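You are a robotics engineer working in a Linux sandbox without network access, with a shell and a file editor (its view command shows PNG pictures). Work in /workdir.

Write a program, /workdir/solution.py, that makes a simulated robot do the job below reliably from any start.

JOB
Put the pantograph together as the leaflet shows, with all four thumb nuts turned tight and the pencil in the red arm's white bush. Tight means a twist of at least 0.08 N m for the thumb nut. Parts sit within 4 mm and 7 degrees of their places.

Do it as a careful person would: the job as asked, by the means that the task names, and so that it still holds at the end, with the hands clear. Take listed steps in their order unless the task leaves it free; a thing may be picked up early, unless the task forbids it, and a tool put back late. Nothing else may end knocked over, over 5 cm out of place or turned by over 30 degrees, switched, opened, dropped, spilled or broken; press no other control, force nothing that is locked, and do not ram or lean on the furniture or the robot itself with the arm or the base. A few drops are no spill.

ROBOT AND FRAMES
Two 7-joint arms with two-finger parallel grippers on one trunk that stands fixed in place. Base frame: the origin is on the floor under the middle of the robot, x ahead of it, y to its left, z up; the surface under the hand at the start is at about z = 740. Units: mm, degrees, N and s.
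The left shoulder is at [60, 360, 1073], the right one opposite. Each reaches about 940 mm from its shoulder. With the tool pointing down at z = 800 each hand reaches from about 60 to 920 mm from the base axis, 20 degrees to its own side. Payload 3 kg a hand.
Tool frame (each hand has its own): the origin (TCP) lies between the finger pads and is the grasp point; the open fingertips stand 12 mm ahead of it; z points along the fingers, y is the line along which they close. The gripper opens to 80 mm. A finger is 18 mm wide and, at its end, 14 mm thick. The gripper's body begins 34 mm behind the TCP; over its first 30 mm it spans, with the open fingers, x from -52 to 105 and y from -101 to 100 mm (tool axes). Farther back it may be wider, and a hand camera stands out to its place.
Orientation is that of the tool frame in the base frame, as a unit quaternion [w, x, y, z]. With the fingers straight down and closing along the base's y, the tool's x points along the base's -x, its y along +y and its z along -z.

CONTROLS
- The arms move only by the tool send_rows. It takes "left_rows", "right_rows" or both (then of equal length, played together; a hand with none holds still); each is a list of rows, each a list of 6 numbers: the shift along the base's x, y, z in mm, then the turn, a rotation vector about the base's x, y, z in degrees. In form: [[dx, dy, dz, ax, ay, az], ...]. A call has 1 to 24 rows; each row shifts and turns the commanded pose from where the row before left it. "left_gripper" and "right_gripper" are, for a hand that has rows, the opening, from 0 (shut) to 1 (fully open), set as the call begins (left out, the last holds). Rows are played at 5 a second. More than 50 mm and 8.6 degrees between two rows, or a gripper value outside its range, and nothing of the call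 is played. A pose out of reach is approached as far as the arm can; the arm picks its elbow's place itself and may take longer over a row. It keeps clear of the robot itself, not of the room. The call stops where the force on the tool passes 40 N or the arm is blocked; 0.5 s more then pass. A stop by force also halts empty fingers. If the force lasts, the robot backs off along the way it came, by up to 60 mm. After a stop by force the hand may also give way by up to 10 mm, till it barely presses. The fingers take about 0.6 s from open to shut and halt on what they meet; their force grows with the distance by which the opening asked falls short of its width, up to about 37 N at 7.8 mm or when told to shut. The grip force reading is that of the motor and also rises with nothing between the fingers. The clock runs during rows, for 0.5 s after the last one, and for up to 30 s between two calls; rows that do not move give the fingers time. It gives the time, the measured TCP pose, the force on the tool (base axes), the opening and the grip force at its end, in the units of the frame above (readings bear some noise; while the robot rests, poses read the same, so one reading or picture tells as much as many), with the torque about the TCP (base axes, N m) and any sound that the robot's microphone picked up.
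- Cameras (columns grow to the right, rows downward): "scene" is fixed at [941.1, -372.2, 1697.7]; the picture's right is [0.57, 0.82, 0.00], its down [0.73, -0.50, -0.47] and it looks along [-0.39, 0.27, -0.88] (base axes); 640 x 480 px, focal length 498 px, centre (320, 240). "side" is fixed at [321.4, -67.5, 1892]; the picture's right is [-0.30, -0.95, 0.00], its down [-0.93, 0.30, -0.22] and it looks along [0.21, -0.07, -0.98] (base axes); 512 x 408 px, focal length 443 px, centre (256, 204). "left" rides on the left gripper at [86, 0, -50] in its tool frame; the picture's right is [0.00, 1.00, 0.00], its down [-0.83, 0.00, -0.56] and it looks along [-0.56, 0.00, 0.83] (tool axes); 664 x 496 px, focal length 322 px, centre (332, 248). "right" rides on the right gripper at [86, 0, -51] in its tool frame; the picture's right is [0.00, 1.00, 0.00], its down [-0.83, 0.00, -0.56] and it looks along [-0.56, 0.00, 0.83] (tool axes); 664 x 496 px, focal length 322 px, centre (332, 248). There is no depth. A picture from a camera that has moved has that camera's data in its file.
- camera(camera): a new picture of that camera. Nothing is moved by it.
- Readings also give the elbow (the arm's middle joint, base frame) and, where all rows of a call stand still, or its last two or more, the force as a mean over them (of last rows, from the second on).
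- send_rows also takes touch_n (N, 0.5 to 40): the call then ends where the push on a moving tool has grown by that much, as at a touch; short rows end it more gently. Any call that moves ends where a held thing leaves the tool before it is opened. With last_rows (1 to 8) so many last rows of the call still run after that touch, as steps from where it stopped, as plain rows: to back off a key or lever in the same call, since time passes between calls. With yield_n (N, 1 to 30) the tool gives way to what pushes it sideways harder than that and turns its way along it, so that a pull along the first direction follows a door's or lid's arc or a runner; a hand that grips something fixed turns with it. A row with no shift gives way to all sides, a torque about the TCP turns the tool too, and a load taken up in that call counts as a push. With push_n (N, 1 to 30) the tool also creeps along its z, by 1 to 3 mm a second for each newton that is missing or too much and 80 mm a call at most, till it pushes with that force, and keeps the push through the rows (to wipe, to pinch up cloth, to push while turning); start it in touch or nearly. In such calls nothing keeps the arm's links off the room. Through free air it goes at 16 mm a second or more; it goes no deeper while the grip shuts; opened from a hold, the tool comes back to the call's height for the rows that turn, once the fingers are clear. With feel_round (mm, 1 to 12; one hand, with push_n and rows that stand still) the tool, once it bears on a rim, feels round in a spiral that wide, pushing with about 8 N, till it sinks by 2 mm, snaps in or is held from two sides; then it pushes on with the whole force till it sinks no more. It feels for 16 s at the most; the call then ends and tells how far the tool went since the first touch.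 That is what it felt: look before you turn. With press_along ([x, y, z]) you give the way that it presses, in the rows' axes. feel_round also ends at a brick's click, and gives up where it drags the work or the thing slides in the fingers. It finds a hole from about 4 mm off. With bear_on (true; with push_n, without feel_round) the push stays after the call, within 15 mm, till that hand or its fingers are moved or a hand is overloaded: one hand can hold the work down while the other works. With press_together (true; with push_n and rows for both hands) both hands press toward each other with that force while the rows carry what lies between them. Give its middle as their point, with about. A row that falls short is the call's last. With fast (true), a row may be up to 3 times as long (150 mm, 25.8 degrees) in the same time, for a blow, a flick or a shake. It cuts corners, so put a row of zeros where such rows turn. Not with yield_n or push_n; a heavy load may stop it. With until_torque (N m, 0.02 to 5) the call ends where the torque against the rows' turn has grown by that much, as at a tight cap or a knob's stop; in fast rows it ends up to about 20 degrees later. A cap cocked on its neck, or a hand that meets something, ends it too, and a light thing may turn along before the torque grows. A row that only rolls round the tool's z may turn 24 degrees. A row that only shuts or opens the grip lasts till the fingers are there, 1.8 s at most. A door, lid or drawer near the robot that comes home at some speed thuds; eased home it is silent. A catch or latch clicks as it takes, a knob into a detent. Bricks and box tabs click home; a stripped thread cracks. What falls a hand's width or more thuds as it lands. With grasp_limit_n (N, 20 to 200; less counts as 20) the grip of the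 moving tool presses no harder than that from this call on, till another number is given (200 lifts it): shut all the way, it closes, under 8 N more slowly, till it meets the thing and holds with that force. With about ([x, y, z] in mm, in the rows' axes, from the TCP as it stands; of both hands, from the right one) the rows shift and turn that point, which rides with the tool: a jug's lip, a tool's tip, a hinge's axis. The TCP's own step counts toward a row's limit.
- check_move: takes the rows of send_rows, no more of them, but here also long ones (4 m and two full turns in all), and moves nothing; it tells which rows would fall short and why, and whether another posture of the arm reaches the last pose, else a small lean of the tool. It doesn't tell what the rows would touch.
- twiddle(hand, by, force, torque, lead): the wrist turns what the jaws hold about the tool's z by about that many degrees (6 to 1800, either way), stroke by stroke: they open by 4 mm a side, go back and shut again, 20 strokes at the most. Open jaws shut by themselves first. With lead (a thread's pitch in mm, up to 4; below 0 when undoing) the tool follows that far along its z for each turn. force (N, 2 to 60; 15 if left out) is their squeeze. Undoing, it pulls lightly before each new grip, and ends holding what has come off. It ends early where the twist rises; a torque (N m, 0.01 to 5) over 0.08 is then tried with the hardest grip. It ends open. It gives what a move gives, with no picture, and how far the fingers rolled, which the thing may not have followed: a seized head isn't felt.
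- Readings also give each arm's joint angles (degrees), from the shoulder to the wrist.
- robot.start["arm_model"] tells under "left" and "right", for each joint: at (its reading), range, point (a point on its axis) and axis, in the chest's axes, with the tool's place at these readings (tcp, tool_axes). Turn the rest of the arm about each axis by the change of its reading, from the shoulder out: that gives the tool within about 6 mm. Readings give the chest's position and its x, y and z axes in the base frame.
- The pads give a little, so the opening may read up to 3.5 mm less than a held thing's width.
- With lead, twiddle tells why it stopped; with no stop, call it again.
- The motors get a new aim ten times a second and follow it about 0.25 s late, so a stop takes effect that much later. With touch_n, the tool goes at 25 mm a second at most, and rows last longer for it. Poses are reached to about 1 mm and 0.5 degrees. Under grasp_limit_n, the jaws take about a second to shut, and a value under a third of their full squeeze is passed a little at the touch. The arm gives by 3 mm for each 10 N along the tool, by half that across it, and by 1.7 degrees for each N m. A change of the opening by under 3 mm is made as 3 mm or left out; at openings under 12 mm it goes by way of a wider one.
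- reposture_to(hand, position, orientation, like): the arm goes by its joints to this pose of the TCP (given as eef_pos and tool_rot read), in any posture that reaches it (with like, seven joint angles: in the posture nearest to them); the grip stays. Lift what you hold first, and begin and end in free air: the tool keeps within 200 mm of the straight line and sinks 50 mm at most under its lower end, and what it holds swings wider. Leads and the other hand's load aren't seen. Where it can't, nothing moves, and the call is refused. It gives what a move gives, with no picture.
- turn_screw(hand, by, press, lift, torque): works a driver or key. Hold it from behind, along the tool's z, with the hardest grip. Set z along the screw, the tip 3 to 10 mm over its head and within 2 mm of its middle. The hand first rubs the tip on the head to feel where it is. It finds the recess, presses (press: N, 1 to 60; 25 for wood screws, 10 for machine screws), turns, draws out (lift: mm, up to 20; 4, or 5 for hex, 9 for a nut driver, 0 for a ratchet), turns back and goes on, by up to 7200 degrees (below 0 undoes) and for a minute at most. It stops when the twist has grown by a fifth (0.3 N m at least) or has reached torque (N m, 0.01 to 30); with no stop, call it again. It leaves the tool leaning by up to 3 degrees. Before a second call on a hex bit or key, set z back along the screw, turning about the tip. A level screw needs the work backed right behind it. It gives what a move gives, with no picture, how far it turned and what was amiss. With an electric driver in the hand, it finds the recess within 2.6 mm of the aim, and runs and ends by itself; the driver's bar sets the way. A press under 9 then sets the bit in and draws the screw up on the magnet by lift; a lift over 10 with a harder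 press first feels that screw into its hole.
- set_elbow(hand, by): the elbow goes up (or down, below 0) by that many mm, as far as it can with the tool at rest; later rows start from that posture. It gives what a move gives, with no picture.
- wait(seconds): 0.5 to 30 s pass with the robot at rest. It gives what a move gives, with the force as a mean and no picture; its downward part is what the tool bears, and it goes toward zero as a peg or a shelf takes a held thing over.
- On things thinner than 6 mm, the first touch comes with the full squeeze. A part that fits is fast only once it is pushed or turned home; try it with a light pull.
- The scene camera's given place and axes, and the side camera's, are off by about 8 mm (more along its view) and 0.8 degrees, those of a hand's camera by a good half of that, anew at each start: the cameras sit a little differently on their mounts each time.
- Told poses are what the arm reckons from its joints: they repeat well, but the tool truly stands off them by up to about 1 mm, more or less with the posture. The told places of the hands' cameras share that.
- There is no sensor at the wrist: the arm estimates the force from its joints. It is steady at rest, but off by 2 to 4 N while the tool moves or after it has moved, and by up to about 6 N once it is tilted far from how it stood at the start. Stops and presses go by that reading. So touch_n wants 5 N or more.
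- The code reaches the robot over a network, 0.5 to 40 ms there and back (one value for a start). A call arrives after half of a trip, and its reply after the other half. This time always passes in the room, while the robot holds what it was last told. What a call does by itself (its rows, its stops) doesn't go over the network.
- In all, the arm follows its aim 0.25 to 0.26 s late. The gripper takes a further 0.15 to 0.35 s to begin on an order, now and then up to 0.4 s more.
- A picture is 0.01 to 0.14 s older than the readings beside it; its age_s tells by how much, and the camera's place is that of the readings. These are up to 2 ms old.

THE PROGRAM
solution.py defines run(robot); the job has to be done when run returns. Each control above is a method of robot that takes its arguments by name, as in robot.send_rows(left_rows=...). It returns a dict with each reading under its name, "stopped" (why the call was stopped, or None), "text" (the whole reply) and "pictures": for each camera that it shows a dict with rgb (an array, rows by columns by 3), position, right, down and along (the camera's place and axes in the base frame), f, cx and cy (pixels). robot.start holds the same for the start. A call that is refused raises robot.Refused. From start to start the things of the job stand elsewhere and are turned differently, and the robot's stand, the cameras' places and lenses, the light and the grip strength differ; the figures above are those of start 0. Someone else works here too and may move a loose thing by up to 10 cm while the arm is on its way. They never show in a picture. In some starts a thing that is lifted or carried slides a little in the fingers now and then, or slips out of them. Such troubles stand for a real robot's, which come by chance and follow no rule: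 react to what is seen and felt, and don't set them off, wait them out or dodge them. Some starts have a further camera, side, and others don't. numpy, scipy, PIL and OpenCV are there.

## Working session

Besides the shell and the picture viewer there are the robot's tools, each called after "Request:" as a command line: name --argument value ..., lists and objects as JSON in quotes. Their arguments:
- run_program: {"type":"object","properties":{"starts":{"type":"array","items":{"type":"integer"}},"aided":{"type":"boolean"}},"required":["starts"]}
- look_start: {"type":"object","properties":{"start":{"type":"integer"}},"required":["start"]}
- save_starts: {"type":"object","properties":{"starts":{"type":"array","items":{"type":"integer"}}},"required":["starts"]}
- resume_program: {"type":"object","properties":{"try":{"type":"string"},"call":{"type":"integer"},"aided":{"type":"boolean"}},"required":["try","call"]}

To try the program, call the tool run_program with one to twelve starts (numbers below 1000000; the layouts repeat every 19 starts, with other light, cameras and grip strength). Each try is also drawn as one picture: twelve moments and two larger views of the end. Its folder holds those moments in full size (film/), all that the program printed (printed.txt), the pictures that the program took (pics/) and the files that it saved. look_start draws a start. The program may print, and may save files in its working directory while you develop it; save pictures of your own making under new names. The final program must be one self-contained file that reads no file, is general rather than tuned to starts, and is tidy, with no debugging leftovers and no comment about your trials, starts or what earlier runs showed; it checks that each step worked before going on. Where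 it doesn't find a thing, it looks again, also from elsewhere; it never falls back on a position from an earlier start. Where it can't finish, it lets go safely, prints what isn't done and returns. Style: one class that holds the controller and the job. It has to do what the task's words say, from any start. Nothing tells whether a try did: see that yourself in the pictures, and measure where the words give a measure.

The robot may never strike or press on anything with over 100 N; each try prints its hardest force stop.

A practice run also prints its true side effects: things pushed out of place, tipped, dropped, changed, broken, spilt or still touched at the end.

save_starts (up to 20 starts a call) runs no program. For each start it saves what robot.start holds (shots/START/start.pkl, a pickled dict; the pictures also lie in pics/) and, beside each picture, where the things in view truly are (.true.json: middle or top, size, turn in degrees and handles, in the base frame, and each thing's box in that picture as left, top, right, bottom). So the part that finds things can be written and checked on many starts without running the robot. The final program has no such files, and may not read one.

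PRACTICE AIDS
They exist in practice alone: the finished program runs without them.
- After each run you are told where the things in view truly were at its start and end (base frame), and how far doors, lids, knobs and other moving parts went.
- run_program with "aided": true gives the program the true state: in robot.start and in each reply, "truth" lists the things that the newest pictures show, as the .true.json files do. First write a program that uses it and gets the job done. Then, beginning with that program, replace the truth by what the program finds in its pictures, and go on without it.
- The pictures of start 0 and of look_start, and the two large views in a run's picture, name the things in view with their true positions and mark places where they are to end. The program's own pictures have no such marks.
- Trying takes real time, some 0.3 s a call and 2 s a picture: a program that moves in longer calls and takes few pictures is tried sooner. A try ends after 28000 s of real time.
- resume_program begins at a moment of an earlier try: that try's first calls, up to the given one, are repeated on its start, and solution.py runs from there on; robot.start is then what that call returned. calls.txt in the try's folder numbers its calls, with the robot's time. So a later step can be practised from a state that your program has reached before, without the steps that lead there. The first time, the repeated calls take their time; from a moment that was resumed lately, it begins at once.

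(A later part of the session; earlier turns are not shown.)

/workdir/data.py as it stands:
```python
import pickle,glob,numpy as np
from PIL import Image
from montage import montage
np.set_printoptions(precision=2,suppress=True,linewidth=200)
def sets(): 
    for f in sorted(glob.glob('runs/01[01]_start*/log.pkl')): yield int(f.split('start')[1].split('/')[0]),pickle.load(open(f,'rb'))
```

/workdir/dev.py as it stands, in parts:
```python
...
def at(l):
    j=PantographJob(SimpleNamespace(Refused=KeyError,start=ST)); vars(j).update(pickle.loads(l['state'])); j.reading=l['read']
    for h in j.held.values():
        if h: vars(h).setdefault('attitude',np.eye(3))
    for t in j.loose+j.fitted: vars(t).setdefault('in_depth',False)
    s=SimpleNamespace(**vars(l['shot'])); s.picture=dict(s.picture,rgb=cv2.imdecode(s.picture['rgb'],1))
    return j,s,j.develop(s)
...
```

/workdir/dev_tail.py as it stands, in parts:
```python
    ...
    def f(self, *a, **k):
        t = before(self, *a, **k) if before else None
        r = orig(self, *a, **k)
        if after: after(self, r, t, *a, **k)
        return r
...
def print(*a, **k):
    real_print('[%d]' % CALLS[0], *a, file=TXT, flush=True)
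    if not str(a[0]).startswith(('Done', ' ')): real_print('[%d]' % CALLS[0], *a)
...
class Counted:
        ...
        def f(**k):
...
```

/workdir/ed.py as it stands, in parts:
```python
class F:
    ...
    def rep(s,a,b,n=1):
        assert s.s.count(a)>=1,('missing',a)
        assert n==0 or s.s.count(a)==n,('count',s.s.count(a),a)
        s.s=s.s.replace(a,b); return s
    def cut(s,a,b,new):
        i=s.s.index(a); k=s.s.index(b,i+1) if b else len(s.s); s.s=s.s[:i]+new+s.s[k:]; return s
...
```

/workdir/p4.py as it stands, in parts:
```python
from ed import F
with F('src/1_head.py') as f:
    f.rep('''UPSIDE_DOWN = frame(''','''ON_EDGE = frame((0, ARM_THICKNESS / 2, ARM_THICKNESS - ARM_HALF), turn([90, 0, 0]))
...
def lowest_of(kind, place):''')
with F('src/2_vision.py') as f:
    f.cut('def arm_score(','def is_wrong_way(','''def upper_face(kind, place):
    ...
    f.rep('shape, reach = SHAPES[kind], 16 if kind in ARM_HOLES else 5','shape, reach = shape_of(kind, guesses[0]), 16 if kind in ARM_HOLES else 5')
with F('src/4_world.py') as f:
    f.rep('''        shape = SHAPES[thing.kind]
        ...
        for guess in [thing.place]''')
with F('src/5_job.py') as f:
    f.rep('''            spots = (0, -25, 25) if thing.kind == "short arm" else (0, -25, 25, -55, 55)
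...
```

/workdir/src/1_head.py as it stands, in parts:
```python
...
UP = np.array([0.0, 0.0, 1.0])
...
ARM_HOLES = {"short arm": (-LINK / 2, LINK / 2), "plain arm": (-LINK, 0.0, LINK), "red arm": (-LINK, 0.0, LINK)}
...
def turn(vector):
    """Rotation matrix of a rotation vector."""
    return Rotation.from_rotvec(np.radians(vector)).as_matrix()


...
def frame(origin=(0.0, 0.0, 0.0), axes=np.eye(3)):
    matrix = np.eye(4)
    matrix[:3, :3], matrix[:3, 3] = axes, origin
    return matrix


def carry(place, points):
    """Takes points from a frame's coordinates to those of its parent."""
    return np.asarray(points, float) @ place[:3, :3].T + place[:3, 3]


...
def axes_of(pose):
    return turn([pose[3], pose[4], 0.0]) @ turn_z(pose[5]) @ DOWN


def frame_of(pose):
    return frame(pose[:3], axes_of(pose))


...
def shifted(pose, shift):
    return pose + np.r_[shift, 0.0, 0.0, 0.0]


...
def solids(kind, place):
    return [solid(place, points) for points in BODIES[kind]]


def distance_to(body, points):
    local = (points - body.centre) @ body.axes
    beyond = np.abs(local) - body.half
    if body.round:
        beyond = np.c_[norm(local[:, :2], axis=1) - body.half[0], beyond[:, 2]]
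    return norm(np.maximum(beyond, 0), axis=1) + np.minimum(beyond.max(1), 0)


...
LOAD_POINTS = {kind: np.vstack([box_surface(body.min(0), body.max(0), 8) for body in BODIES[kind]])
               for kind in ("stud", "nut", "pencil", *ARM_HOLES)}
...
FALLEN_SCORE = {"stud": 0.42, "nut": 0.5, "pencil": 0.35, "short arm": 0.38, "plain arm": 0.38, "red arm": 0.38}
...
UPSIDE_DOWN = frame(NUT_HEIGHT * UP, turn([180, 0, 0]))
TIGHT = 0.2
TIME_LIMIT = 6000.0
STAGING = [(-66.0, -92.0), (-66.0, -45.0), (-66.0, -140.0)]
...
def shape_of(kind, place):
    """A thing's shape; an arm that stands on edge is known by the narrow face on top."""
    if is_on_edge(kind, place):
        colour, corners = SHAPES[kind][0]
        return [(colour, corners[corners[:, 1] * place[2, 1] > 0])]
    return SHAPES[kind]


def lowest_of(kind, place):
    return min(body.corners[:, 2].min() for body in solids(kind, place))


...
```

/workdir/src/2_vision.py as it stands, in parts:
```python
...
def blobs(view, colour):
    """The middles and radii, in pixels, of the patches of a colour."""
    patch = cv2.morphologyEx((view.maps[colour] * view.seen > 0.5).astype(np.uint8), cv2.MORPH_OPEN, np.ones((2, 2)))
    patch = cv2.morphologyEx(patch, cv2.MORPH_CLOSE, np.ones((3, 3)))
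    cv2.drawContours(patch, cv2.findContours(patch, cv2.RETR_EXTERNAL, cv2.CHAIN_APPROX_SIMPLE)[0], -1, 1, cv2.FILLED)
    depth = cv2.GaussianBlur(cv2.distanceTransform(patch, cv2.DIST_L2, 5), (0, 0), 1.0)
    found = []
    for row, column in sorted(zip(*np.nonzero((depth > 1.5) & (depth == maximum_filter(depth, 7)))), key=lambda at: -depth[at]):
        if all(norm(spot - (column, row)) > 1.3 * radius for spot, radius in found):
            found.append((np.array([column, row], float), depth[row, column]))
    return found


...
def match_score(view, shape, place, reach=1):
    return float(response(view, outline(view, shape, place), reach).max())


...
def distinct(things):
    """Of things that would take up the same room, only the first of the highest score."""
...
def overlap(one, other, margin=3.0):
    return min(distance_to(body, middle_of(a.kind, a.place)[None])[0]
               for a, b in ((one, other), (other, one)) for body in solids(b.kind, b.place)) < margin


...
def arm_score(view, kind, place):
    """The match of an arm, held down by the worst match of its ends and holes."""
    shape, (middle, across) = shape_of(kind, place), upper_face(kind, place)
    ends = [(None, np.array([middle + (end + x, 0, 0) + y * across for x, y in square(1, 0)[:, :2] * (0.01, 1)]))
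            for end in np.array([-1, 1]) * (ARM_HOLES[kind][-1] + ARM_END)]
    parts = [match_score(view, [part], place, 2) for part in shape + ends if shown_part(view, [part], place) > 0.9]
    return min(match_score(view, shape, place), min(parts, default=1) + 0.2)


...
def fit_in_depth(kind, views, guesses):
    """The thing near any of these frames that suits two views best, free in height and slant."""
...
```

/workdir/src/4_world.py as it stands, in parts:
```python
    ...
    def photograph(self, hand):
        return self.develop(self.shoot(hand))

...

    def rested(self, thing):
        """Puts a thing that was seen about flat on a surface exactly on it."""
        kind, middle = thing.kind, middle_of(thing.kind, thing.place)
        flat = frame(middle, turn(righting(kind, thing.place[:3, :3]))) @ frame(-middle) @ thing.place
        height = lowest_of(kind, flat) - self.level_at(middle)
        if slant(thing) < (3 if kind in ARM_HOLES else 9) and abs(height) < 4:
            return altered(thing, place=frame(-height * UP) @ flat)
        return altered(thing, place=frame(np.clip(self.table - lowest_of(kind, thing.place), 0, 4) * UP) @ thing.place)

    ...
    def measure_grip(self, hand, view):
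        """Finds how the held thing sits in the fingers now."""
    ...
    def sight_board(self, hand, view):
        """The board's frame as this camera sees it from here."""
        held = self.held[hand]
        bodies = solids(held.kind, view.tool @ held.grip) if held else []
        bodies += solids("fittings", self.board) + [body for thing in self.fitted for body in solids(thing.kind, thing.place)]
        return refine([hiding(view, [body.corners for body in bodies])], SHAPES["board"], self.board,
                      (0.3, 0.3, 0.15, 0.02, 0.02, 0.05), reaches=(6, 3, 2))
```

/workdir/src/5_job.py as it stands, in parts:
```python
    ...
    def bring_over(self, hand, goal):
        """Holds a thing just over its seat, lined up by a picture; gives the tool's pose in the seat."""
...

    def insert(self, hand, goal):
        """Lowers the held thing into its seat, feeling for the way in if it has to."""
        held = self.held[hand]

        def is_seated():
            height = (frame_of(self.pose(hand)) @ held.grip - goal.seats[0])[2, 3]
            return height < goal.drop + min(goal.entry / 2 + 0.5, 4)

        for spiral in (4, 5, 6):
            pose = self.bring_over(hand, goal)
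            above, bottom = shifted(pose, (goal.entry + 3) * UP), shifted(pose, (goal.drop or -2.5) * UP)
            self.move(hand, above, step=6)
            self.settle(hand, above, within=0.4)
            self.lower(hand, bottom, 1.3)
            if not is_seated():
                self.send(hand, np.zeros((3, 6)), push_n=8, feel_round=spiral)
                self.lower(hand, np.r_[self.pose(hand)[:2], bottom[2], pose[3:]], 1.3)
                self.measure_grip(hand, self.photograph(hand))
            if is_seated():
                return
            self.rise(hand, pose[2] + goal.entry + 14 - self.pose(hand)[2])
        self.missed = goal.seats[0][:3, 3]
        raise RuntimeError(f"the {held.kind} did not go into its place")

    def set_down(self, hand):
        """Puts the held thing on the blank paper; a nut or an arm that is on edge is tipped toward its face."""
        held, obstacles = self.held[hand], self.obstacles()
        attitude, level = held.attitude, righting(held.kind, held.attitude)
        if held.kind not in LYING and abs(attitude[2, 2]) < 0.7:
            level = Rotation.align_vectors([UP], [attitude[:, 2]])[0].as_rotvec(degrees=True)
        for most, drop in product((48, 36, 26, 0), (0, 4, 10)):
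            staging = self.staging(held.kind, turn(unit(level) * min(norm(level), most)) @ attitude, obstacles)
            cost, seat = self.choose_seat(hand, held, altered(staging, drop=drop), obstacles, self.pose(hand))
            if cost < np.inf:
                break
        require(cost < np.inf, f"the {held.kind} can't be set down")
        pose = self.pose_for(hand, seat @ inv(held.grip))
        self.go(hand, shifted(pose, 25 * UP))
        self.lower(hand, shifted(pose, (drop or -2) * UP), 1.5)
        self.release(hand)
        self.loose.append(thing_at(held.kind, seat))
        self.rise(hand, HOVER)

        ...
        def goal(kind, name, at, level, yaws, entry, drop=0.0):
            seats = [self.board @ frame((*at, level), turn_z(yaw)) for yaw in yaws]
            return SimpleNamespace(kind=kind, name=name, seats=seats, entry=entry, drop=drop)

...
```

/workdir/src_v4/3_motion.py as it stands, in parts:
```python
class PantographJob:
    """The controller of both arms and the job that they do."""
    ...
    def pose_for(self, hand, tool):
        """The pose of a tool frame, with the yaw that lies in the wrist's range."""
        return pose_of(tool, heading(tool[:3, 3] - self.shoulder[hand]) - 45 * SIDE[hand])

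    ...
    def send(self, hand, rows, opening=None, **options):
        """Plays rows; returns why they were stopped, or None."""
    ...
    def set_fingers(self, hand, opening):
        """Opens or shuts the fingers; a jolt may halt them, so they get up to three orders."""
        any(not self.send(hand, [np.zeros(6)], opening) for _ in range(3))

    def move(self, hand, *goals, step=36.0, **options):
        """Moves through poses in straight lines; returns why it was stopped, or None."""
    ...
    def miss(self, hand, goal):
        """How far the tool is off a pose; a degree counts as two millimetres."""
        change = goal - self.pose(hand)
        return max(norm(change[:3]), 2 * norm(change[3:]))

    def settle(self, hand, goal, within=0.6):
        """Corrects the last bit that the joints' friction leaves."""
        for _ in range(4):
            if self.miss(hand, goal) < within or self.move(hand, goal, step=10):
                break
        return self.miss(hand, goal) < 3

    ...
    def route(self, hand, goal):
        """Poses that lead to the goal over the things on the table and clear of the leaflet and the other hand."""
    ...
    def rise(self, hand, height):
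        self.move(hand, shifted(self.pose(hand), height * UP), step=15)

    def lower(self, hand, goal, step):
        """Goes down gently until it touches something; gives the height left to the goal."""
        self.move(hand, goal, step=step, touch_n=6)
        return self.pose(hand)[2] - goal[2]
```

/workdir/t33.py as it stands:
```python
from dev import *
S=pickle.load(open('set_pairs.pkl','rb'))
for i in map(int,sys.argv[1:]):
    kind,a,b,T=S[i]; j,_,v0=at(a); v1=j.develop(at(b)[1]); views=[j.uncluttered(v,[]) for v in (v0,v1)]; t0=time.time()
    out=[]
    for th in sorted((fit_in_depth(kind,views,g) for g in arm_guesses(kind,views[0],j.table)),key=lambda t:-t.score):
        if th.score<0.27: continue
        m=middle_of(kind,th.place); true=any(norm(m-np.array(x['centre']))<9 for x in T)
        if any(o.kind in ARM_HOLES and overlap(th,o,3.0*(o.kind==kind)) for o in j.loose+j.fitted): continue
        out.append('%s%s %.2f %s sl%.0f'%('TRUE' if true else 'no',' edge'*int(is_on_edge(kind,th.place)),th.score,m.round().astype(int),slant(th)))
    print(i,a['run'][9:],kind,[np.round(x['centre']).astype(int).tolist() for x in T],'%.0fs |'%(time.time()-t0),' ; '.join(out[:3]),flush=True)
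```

View /workdir/view/m.png

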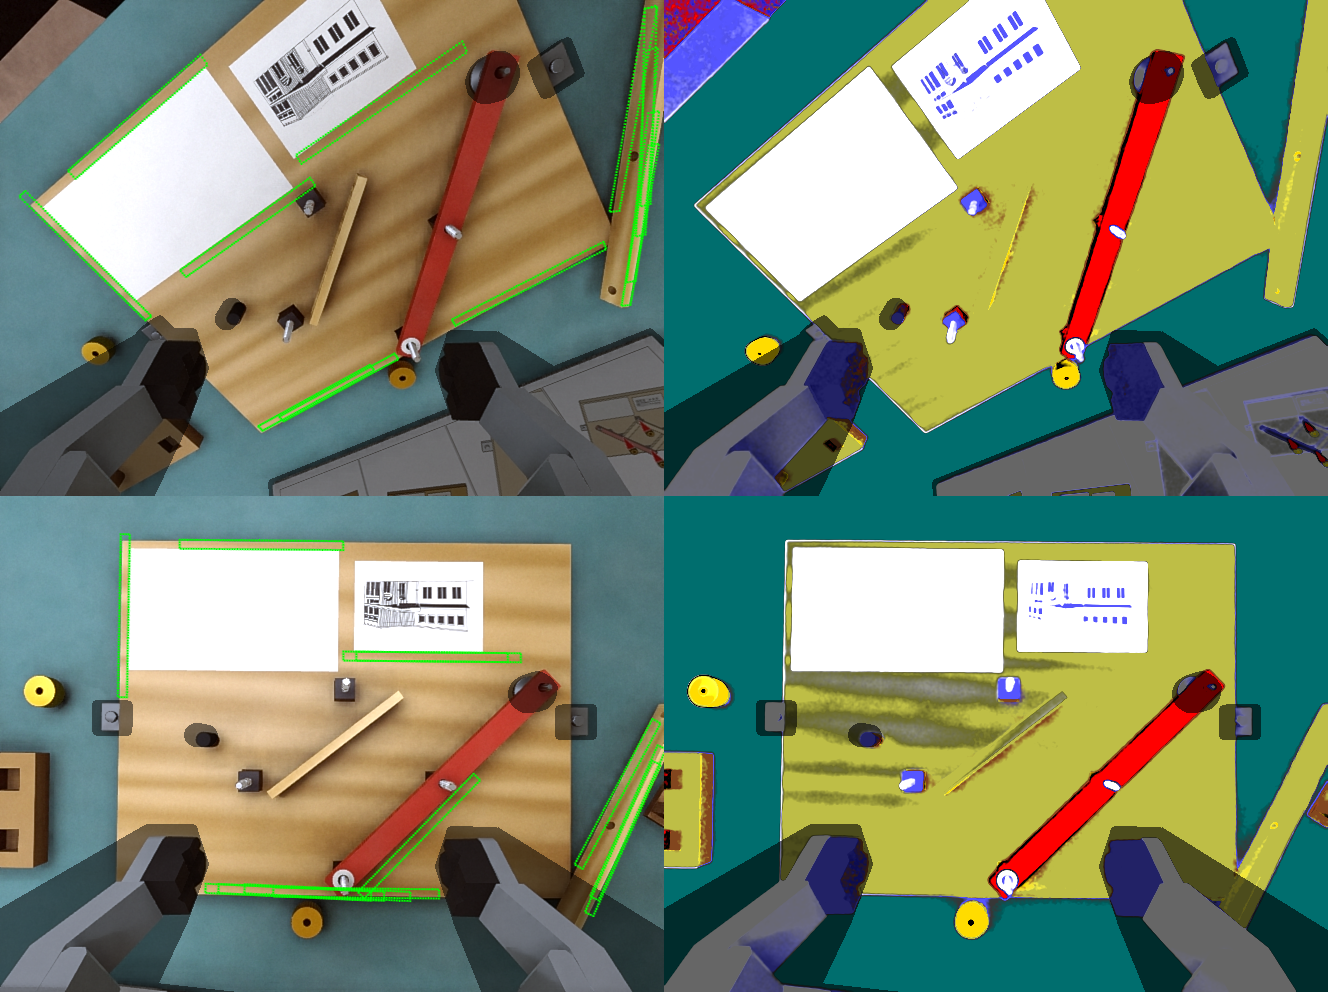

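```bash
cd /workdir && cat > p5.py <<'E'
from ed import F
with F('src/1_head.py') as f:
    f.rep('''        return [(colour, corners[corners[:, 1] * place[2, 1] > 0])]''','''        return [(colour if colour == "red" else None, corners[corners[:, 1] * place[2, 1] > 0])]''')
with F('src/2_vision.py') as f:
    f.rep('''    return min(match_score(view, shape, place), min(parts, default=1) + 0.2)''',
'''    return min(match_score(view, shape, place), min(parts, default=1) + 0.2) - (0 if shape[0][0] else 0.2)''')
with F('src/4_world.py') as f:
    f.cut('        found = []\n        for thing in (self.rested','    def rested','''        ground = [body for name, place in (("board", self.board), ("holder", self.holder)) if place is not None
                  for body in solids(name, place)[:1]]
        found = []
        for thing in (self.rested(fit_in_depth(kind, views, frames)) for frames in guesses):
            points = carry(thing.place, LOAD_POINTS[kind])
            if (thing.score > FALLEN_SCORE[kind] and -1 < lowest_of(kind, thing.place) - self.table < 55
                    and all(distance_to(body, points).min() > -5 for body in ground)
                    and not any(overlap(thing, other, 3.0 * (other.kind == kind)) for other in known)):
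                found.append(thing)
        return distinct(found)[:1]

''')
E
python p5.py && sed -i 's/if th.score<0.27: continue/th=j.rested(th); pen=min(distance_to(solids(n,p)[0],carry(th.place,LOAD_POINTS[kind])).min() for n,p in (("board",j.board),("holder",j.holder)) if p is not None)\n        if th.score<0.27 or lowest_of(kind,th.place)<j.table-1: continue/; s/sl%.0f.%(/sl%.0f pen%.0f'"'"'%(/; s/slant(th)))/slant(th),min(pen,9)))/' t33.py && (python t33.py 3 4 5 8 9 11 13 14 15 16 28 29 30 31 > a.out &  python t33.py 84 85 88 114 115 123 130 2 56 57 83 > b.out; wait); cat a.out b.out | cut -c1-200
```

```text
3 59 short arm [[687, 352, 749]] 9s | TRUE edge 0.70 [687 351 750] sl0 pen9
4 59 short arm [[687, 352, 749]] 8s | TRUE edge 0.70 [687 352 750] sl0 pen9
5 59 short arm [[687, 352, 749]] 10s | TRUE edge 0.70 [687 351 750] sl0 pen9
8 59 short arm [[687, 352, 749]] 9s | TRUE edge 0.65 [689 351 753] sl6 pen9 ; no 0.28 [499 256 772] sl26 pen-7
9 59 short arm [[687, 352, 749]] 10s | 
11 59 short arm [] 10s | 
13 59 short arm [] 10s | 
14 59 short arm [] 10s | no 0.28 [ 676 -187  755] sl4 pen-6
15 59 short arm [] 10s | no edge 0.58 [554 -51 751] sl6 pen-7 ; no edge 0.58 [554 -51 751] sl6 pen-7 ; no edge 0.34 [685 163 781] sl1 pen9
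16 59 short arm [] 10s | 
28 60 plain arm [[521, 296, 758]] 15s | TRUE edge 0.64 [521 297 759] sl5 pen-1
29 60 plain arm [] 17s | 
30 60 short arm [[457, 73, 763]] 9s | TRUE edge 0.53 [457  73 764] sl0 pen-0
31 60 short arm [[457, 73, 763]] 9s | TRUE edge 0.55 [457  73 764] sl0 pen-0 ; no 0.35 [570  26 755] sl27 pen-6 ; no 0.35 [570  25 755] sl27 pen-4
84 66 short arm [[599, -7, 783]] 9s | TRUE 0.52 [598  -7 781] sl12 pen9 ; no edge 0.33 [604  -3 775] sl14 pen-1
85 66 short arm [[497, -61, 757]] 9s | TRUE 0.69 [496 -61 757] sl8 pen-3
88 66 short arm [[575, 101, 769]] 10s | TRUE 0.54 [575 101 770] sl11 pen1 ; no edge 0.34 [672  86 752] sl23 pen-6
114 71 plain arm [[585, 300, 762]] 15s | TRUE 0.67 [586 300 764] sl5 pen0 ; TRUE 0.34 [585 302 761] sl23 pen-5
115 71 short arm [[527, 218, 757]] 10s | TRUE 0.63 [528 218 759] sl0 pen0
123 75 short arm [[497, 204, 757]] 9s | TRUE 0.61 [496 205 758] sl0 pen0 ; TRUE edge 0.40 [499 208 753] sl8 pen-5 ; no 0.28 [592  69 784] sl35 pen-7
130 75 short arm [[497, 204, 757]] 10s | TRUE 0.62 [496 205 758] sl0 pen0 ; no 0.30 [611  41 766] sl26 pen-6
2 59 plain arm [[698, 344, 758]] 16s | TRUE 0.68 [698 343 760] sl2 pen1 ; TRUE edge 0.42 [701 348 754] sl4 pen-5 ; TRUE edge 0.42 [701 349 754] sl5 pen-5
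56 64 plain arm [[599, 226, 757]] 16s | TRUE 0.57 [600 226 758] sl0 pen-0 ; TRUE edge 0.36 [605 230 751] sl6 pen-7 ; TRUE edge 0.36 [604 230 752] sl5 pen-7
57 64 plain arm [[596, 232, 757]] 16s | TRUE 0.53 [597 232 758] sl0 pen-0 ; no edge 0.37 [607 232 750] sl27 pen-6
83 66 plain arm [[634, 172, 757]] 15s | TRUE 0.60 [634 172 759] sl3 pen1 ; no 0.54 [524 321 775] sl24 pen9 ; TRUE 0.30 [635 174 756] sl24 pen-6
```

```bash
cd /workdir && cat > t35.py <<'E'
from dev import *
np.set_printoptions(precision=1,suppress=True,linewidth=200)
for d in sorted(glob.glob('runs/018*')):
    Lg=pickle.load(open(d+'/log.pkl','rb'))
    for i,l in enumerate(Lg):
        if l['why'][-2]=='insert' or l['why'][-1]=='insert':
            j,s,v=at(l); h=j.held[s.hand]; g=j.goals[0]
            jp,sp,vp=at(Lg[i-1])
            d_tool=(inv(vp.tool)@v.tool)[:3,3]
            pl=v.tool@h.grip; seat=j.sight_board(s.hand,v)@inv(j.board)@g.seats[0]
            print(d[5:],l['call'],h.kind,s.hand,'thing-seat in tool axes',v.tool[:3,:3].T@(pl-seat)[:3,3])
E
python t35.py
```

```text
(no output)
```

```bash
cd /workdir && sed -i "s/if l\['why'\]\[-2\]=='insert' or l\['why'\]\[-1\]=='insert':/if 'insert' in l['why'] and 'bring_over' not in l['why']:/" t35.py && python t35.py
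```

```text
018_start101 122 stud left thing-seat in tool axes [ 0.2 -0.1 -0.6]
018_start102 84 stud right thing-seat in tool axes [ 0.4 -0.2 -0.3]
018_start103 144 stud left thing-seat in tool axes [ 2.3 -0.1 -1.9]
018_start103 256 short arm left thing-seat in tool axes [-0.  -1.4  0.8]
018_start103 280 red arm left thing-seat in tool axes [-0.3  3.2 -7.1]
018_start103 303 red arm left thing-seat in tool axes [ 4.1  0.4 -2.3]
018_start103 323 short arm left thing-seat in tool axes [  3.6  -1.2 -17.8]
018_start103 331 short arm left thing-seat in tool axes [ -3.5  -0.6 -17.1]
018_start103 343 short arm left thing-seat in tool axes [ -2.4   3.7 -22.4]
018_start103 367 short arm left thing-seat in tool axes [-2.   0.1  0.3]
018_start105 183 short arm left thing-seat in tool axes [0.8 0.9 1.5]
018_start106 152 red arm left thing-seat in tool axes [ 3.  -0.4 -6.3]
018_start109 46 stud right thing-seat in tool axes [-0.  -0.2 -0. ]
```

```bash
cd /workdir && cat > p6.py <<'E'
from ed import F
with F('src/5_job.py') as f:
    f.cut('    def insert(self','    def set_down(','''    def insert(self, hand, goal):
        """Lowers the held thing into its seat; if it bears on a rim, tries beside that and then feels round."""
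        held = self.held[hand]

        def is_seated():
            height = (frame_of(self.pose(hand)) @ held.grip - goal.seats[0])[2, 3]
            return height < goal.drop + min(goal.entry / 2 + 0.5, 4)

        for spiral in (4, 5, 6):
            pose = self.bring_over(hand, goal)
            bottom = shifted(pose, (goal.drop or -2.5) * UP)
            for aside in np.outer(SIDESTEPS, axes_of(pose)[:, 0]):
                above = shifted(pose, aside + (goal.entry + 3) * UP)
                self.move(hand, above, step=6)
                self.settle(hand, above, within=0.4)
                self.lower(hand, shifted(bottom, aside), 1.3)
                if is_seated():
                    return
            self.send(hand, np.zeros((3, 6)), push_n=8, feel_round=spiral)
            self.lower(hand, np.r_[self.pose(hand)[:2], bottom[2], pose[3:]], 1.3)
            if held.kind != "stud":
                self.measure_grip(hand, self.photograph(hand))
            if is_seated():
                return
            self.rise(hand, pose[2] + goal.entry + 14 - self.pose(hand)[2])
        self.missed = goal.seats[0][:3, 3]
        raise RuntimeError(f"the {held.kind} did not go into its place")

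''')
with F('src/1_head.py') as f:
    f.rep('TIGHT = 0.2\n','SIDESTEPS = (0.0, -1.4, 1.4, 0.0)\nTIGHT = 0.2\n')
E
python p6.py && cat > inj.py <<'E'

RNG = np.random.default_rng()
P = {'stud': 0.1, 'short arm': 0.5, 'plain arm': 0.6, 'red arm': 0.6, 'nut': 0.25, 'pencil': 0.5}
DONE = set(); go0 = PantographJob.go
def go(s, hand, goal, opening=None):
    h = s.held[hand]; key = (len(s.fitted), hand)
    if h and key not in DONE and s.miss(hand, goal) > 60:
        DONE.add(key)
        if RNG.random() < P[h.kind]:
            way = [s.pose(hand)] + s.route(hand, goal); L = np.r_[0, np.cumsum([norm((b - a)[:3]) for a, b in zip(way, way[1:])])]
            u = RNG.uniform(0.15, 1) * L[-1]; k = np.searchsorted(L, u)
            s.move(hand, *way[1:k], way[k - 1] + (way[k] - way[k - 1]) * (u - L[k - 1]) / (L[k] - L[k - 1]))
            if h.kind in ARM_HOLES and RNG.random() < 0.4 and s.pose(hand)[2] > 825:
                s.move(hand, s.pose_for(hand, frame(12 * UP) @ frame_of(s.pose(hand)) @ frame(axes=turn([RNG.choice([-28, 28]), 0, 0]))))
            print('DROP', h.kind, s.pose(hand)); s.set_fingers(hand, h.width + 12); s.set_fingers(hand, 0)
    go0(s, hand, goal, opening)
PantographJob.go = go
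TIME_LIMIT = 1700
E
./build.sh fast inj.py
```

```text
1748 solution.py
```

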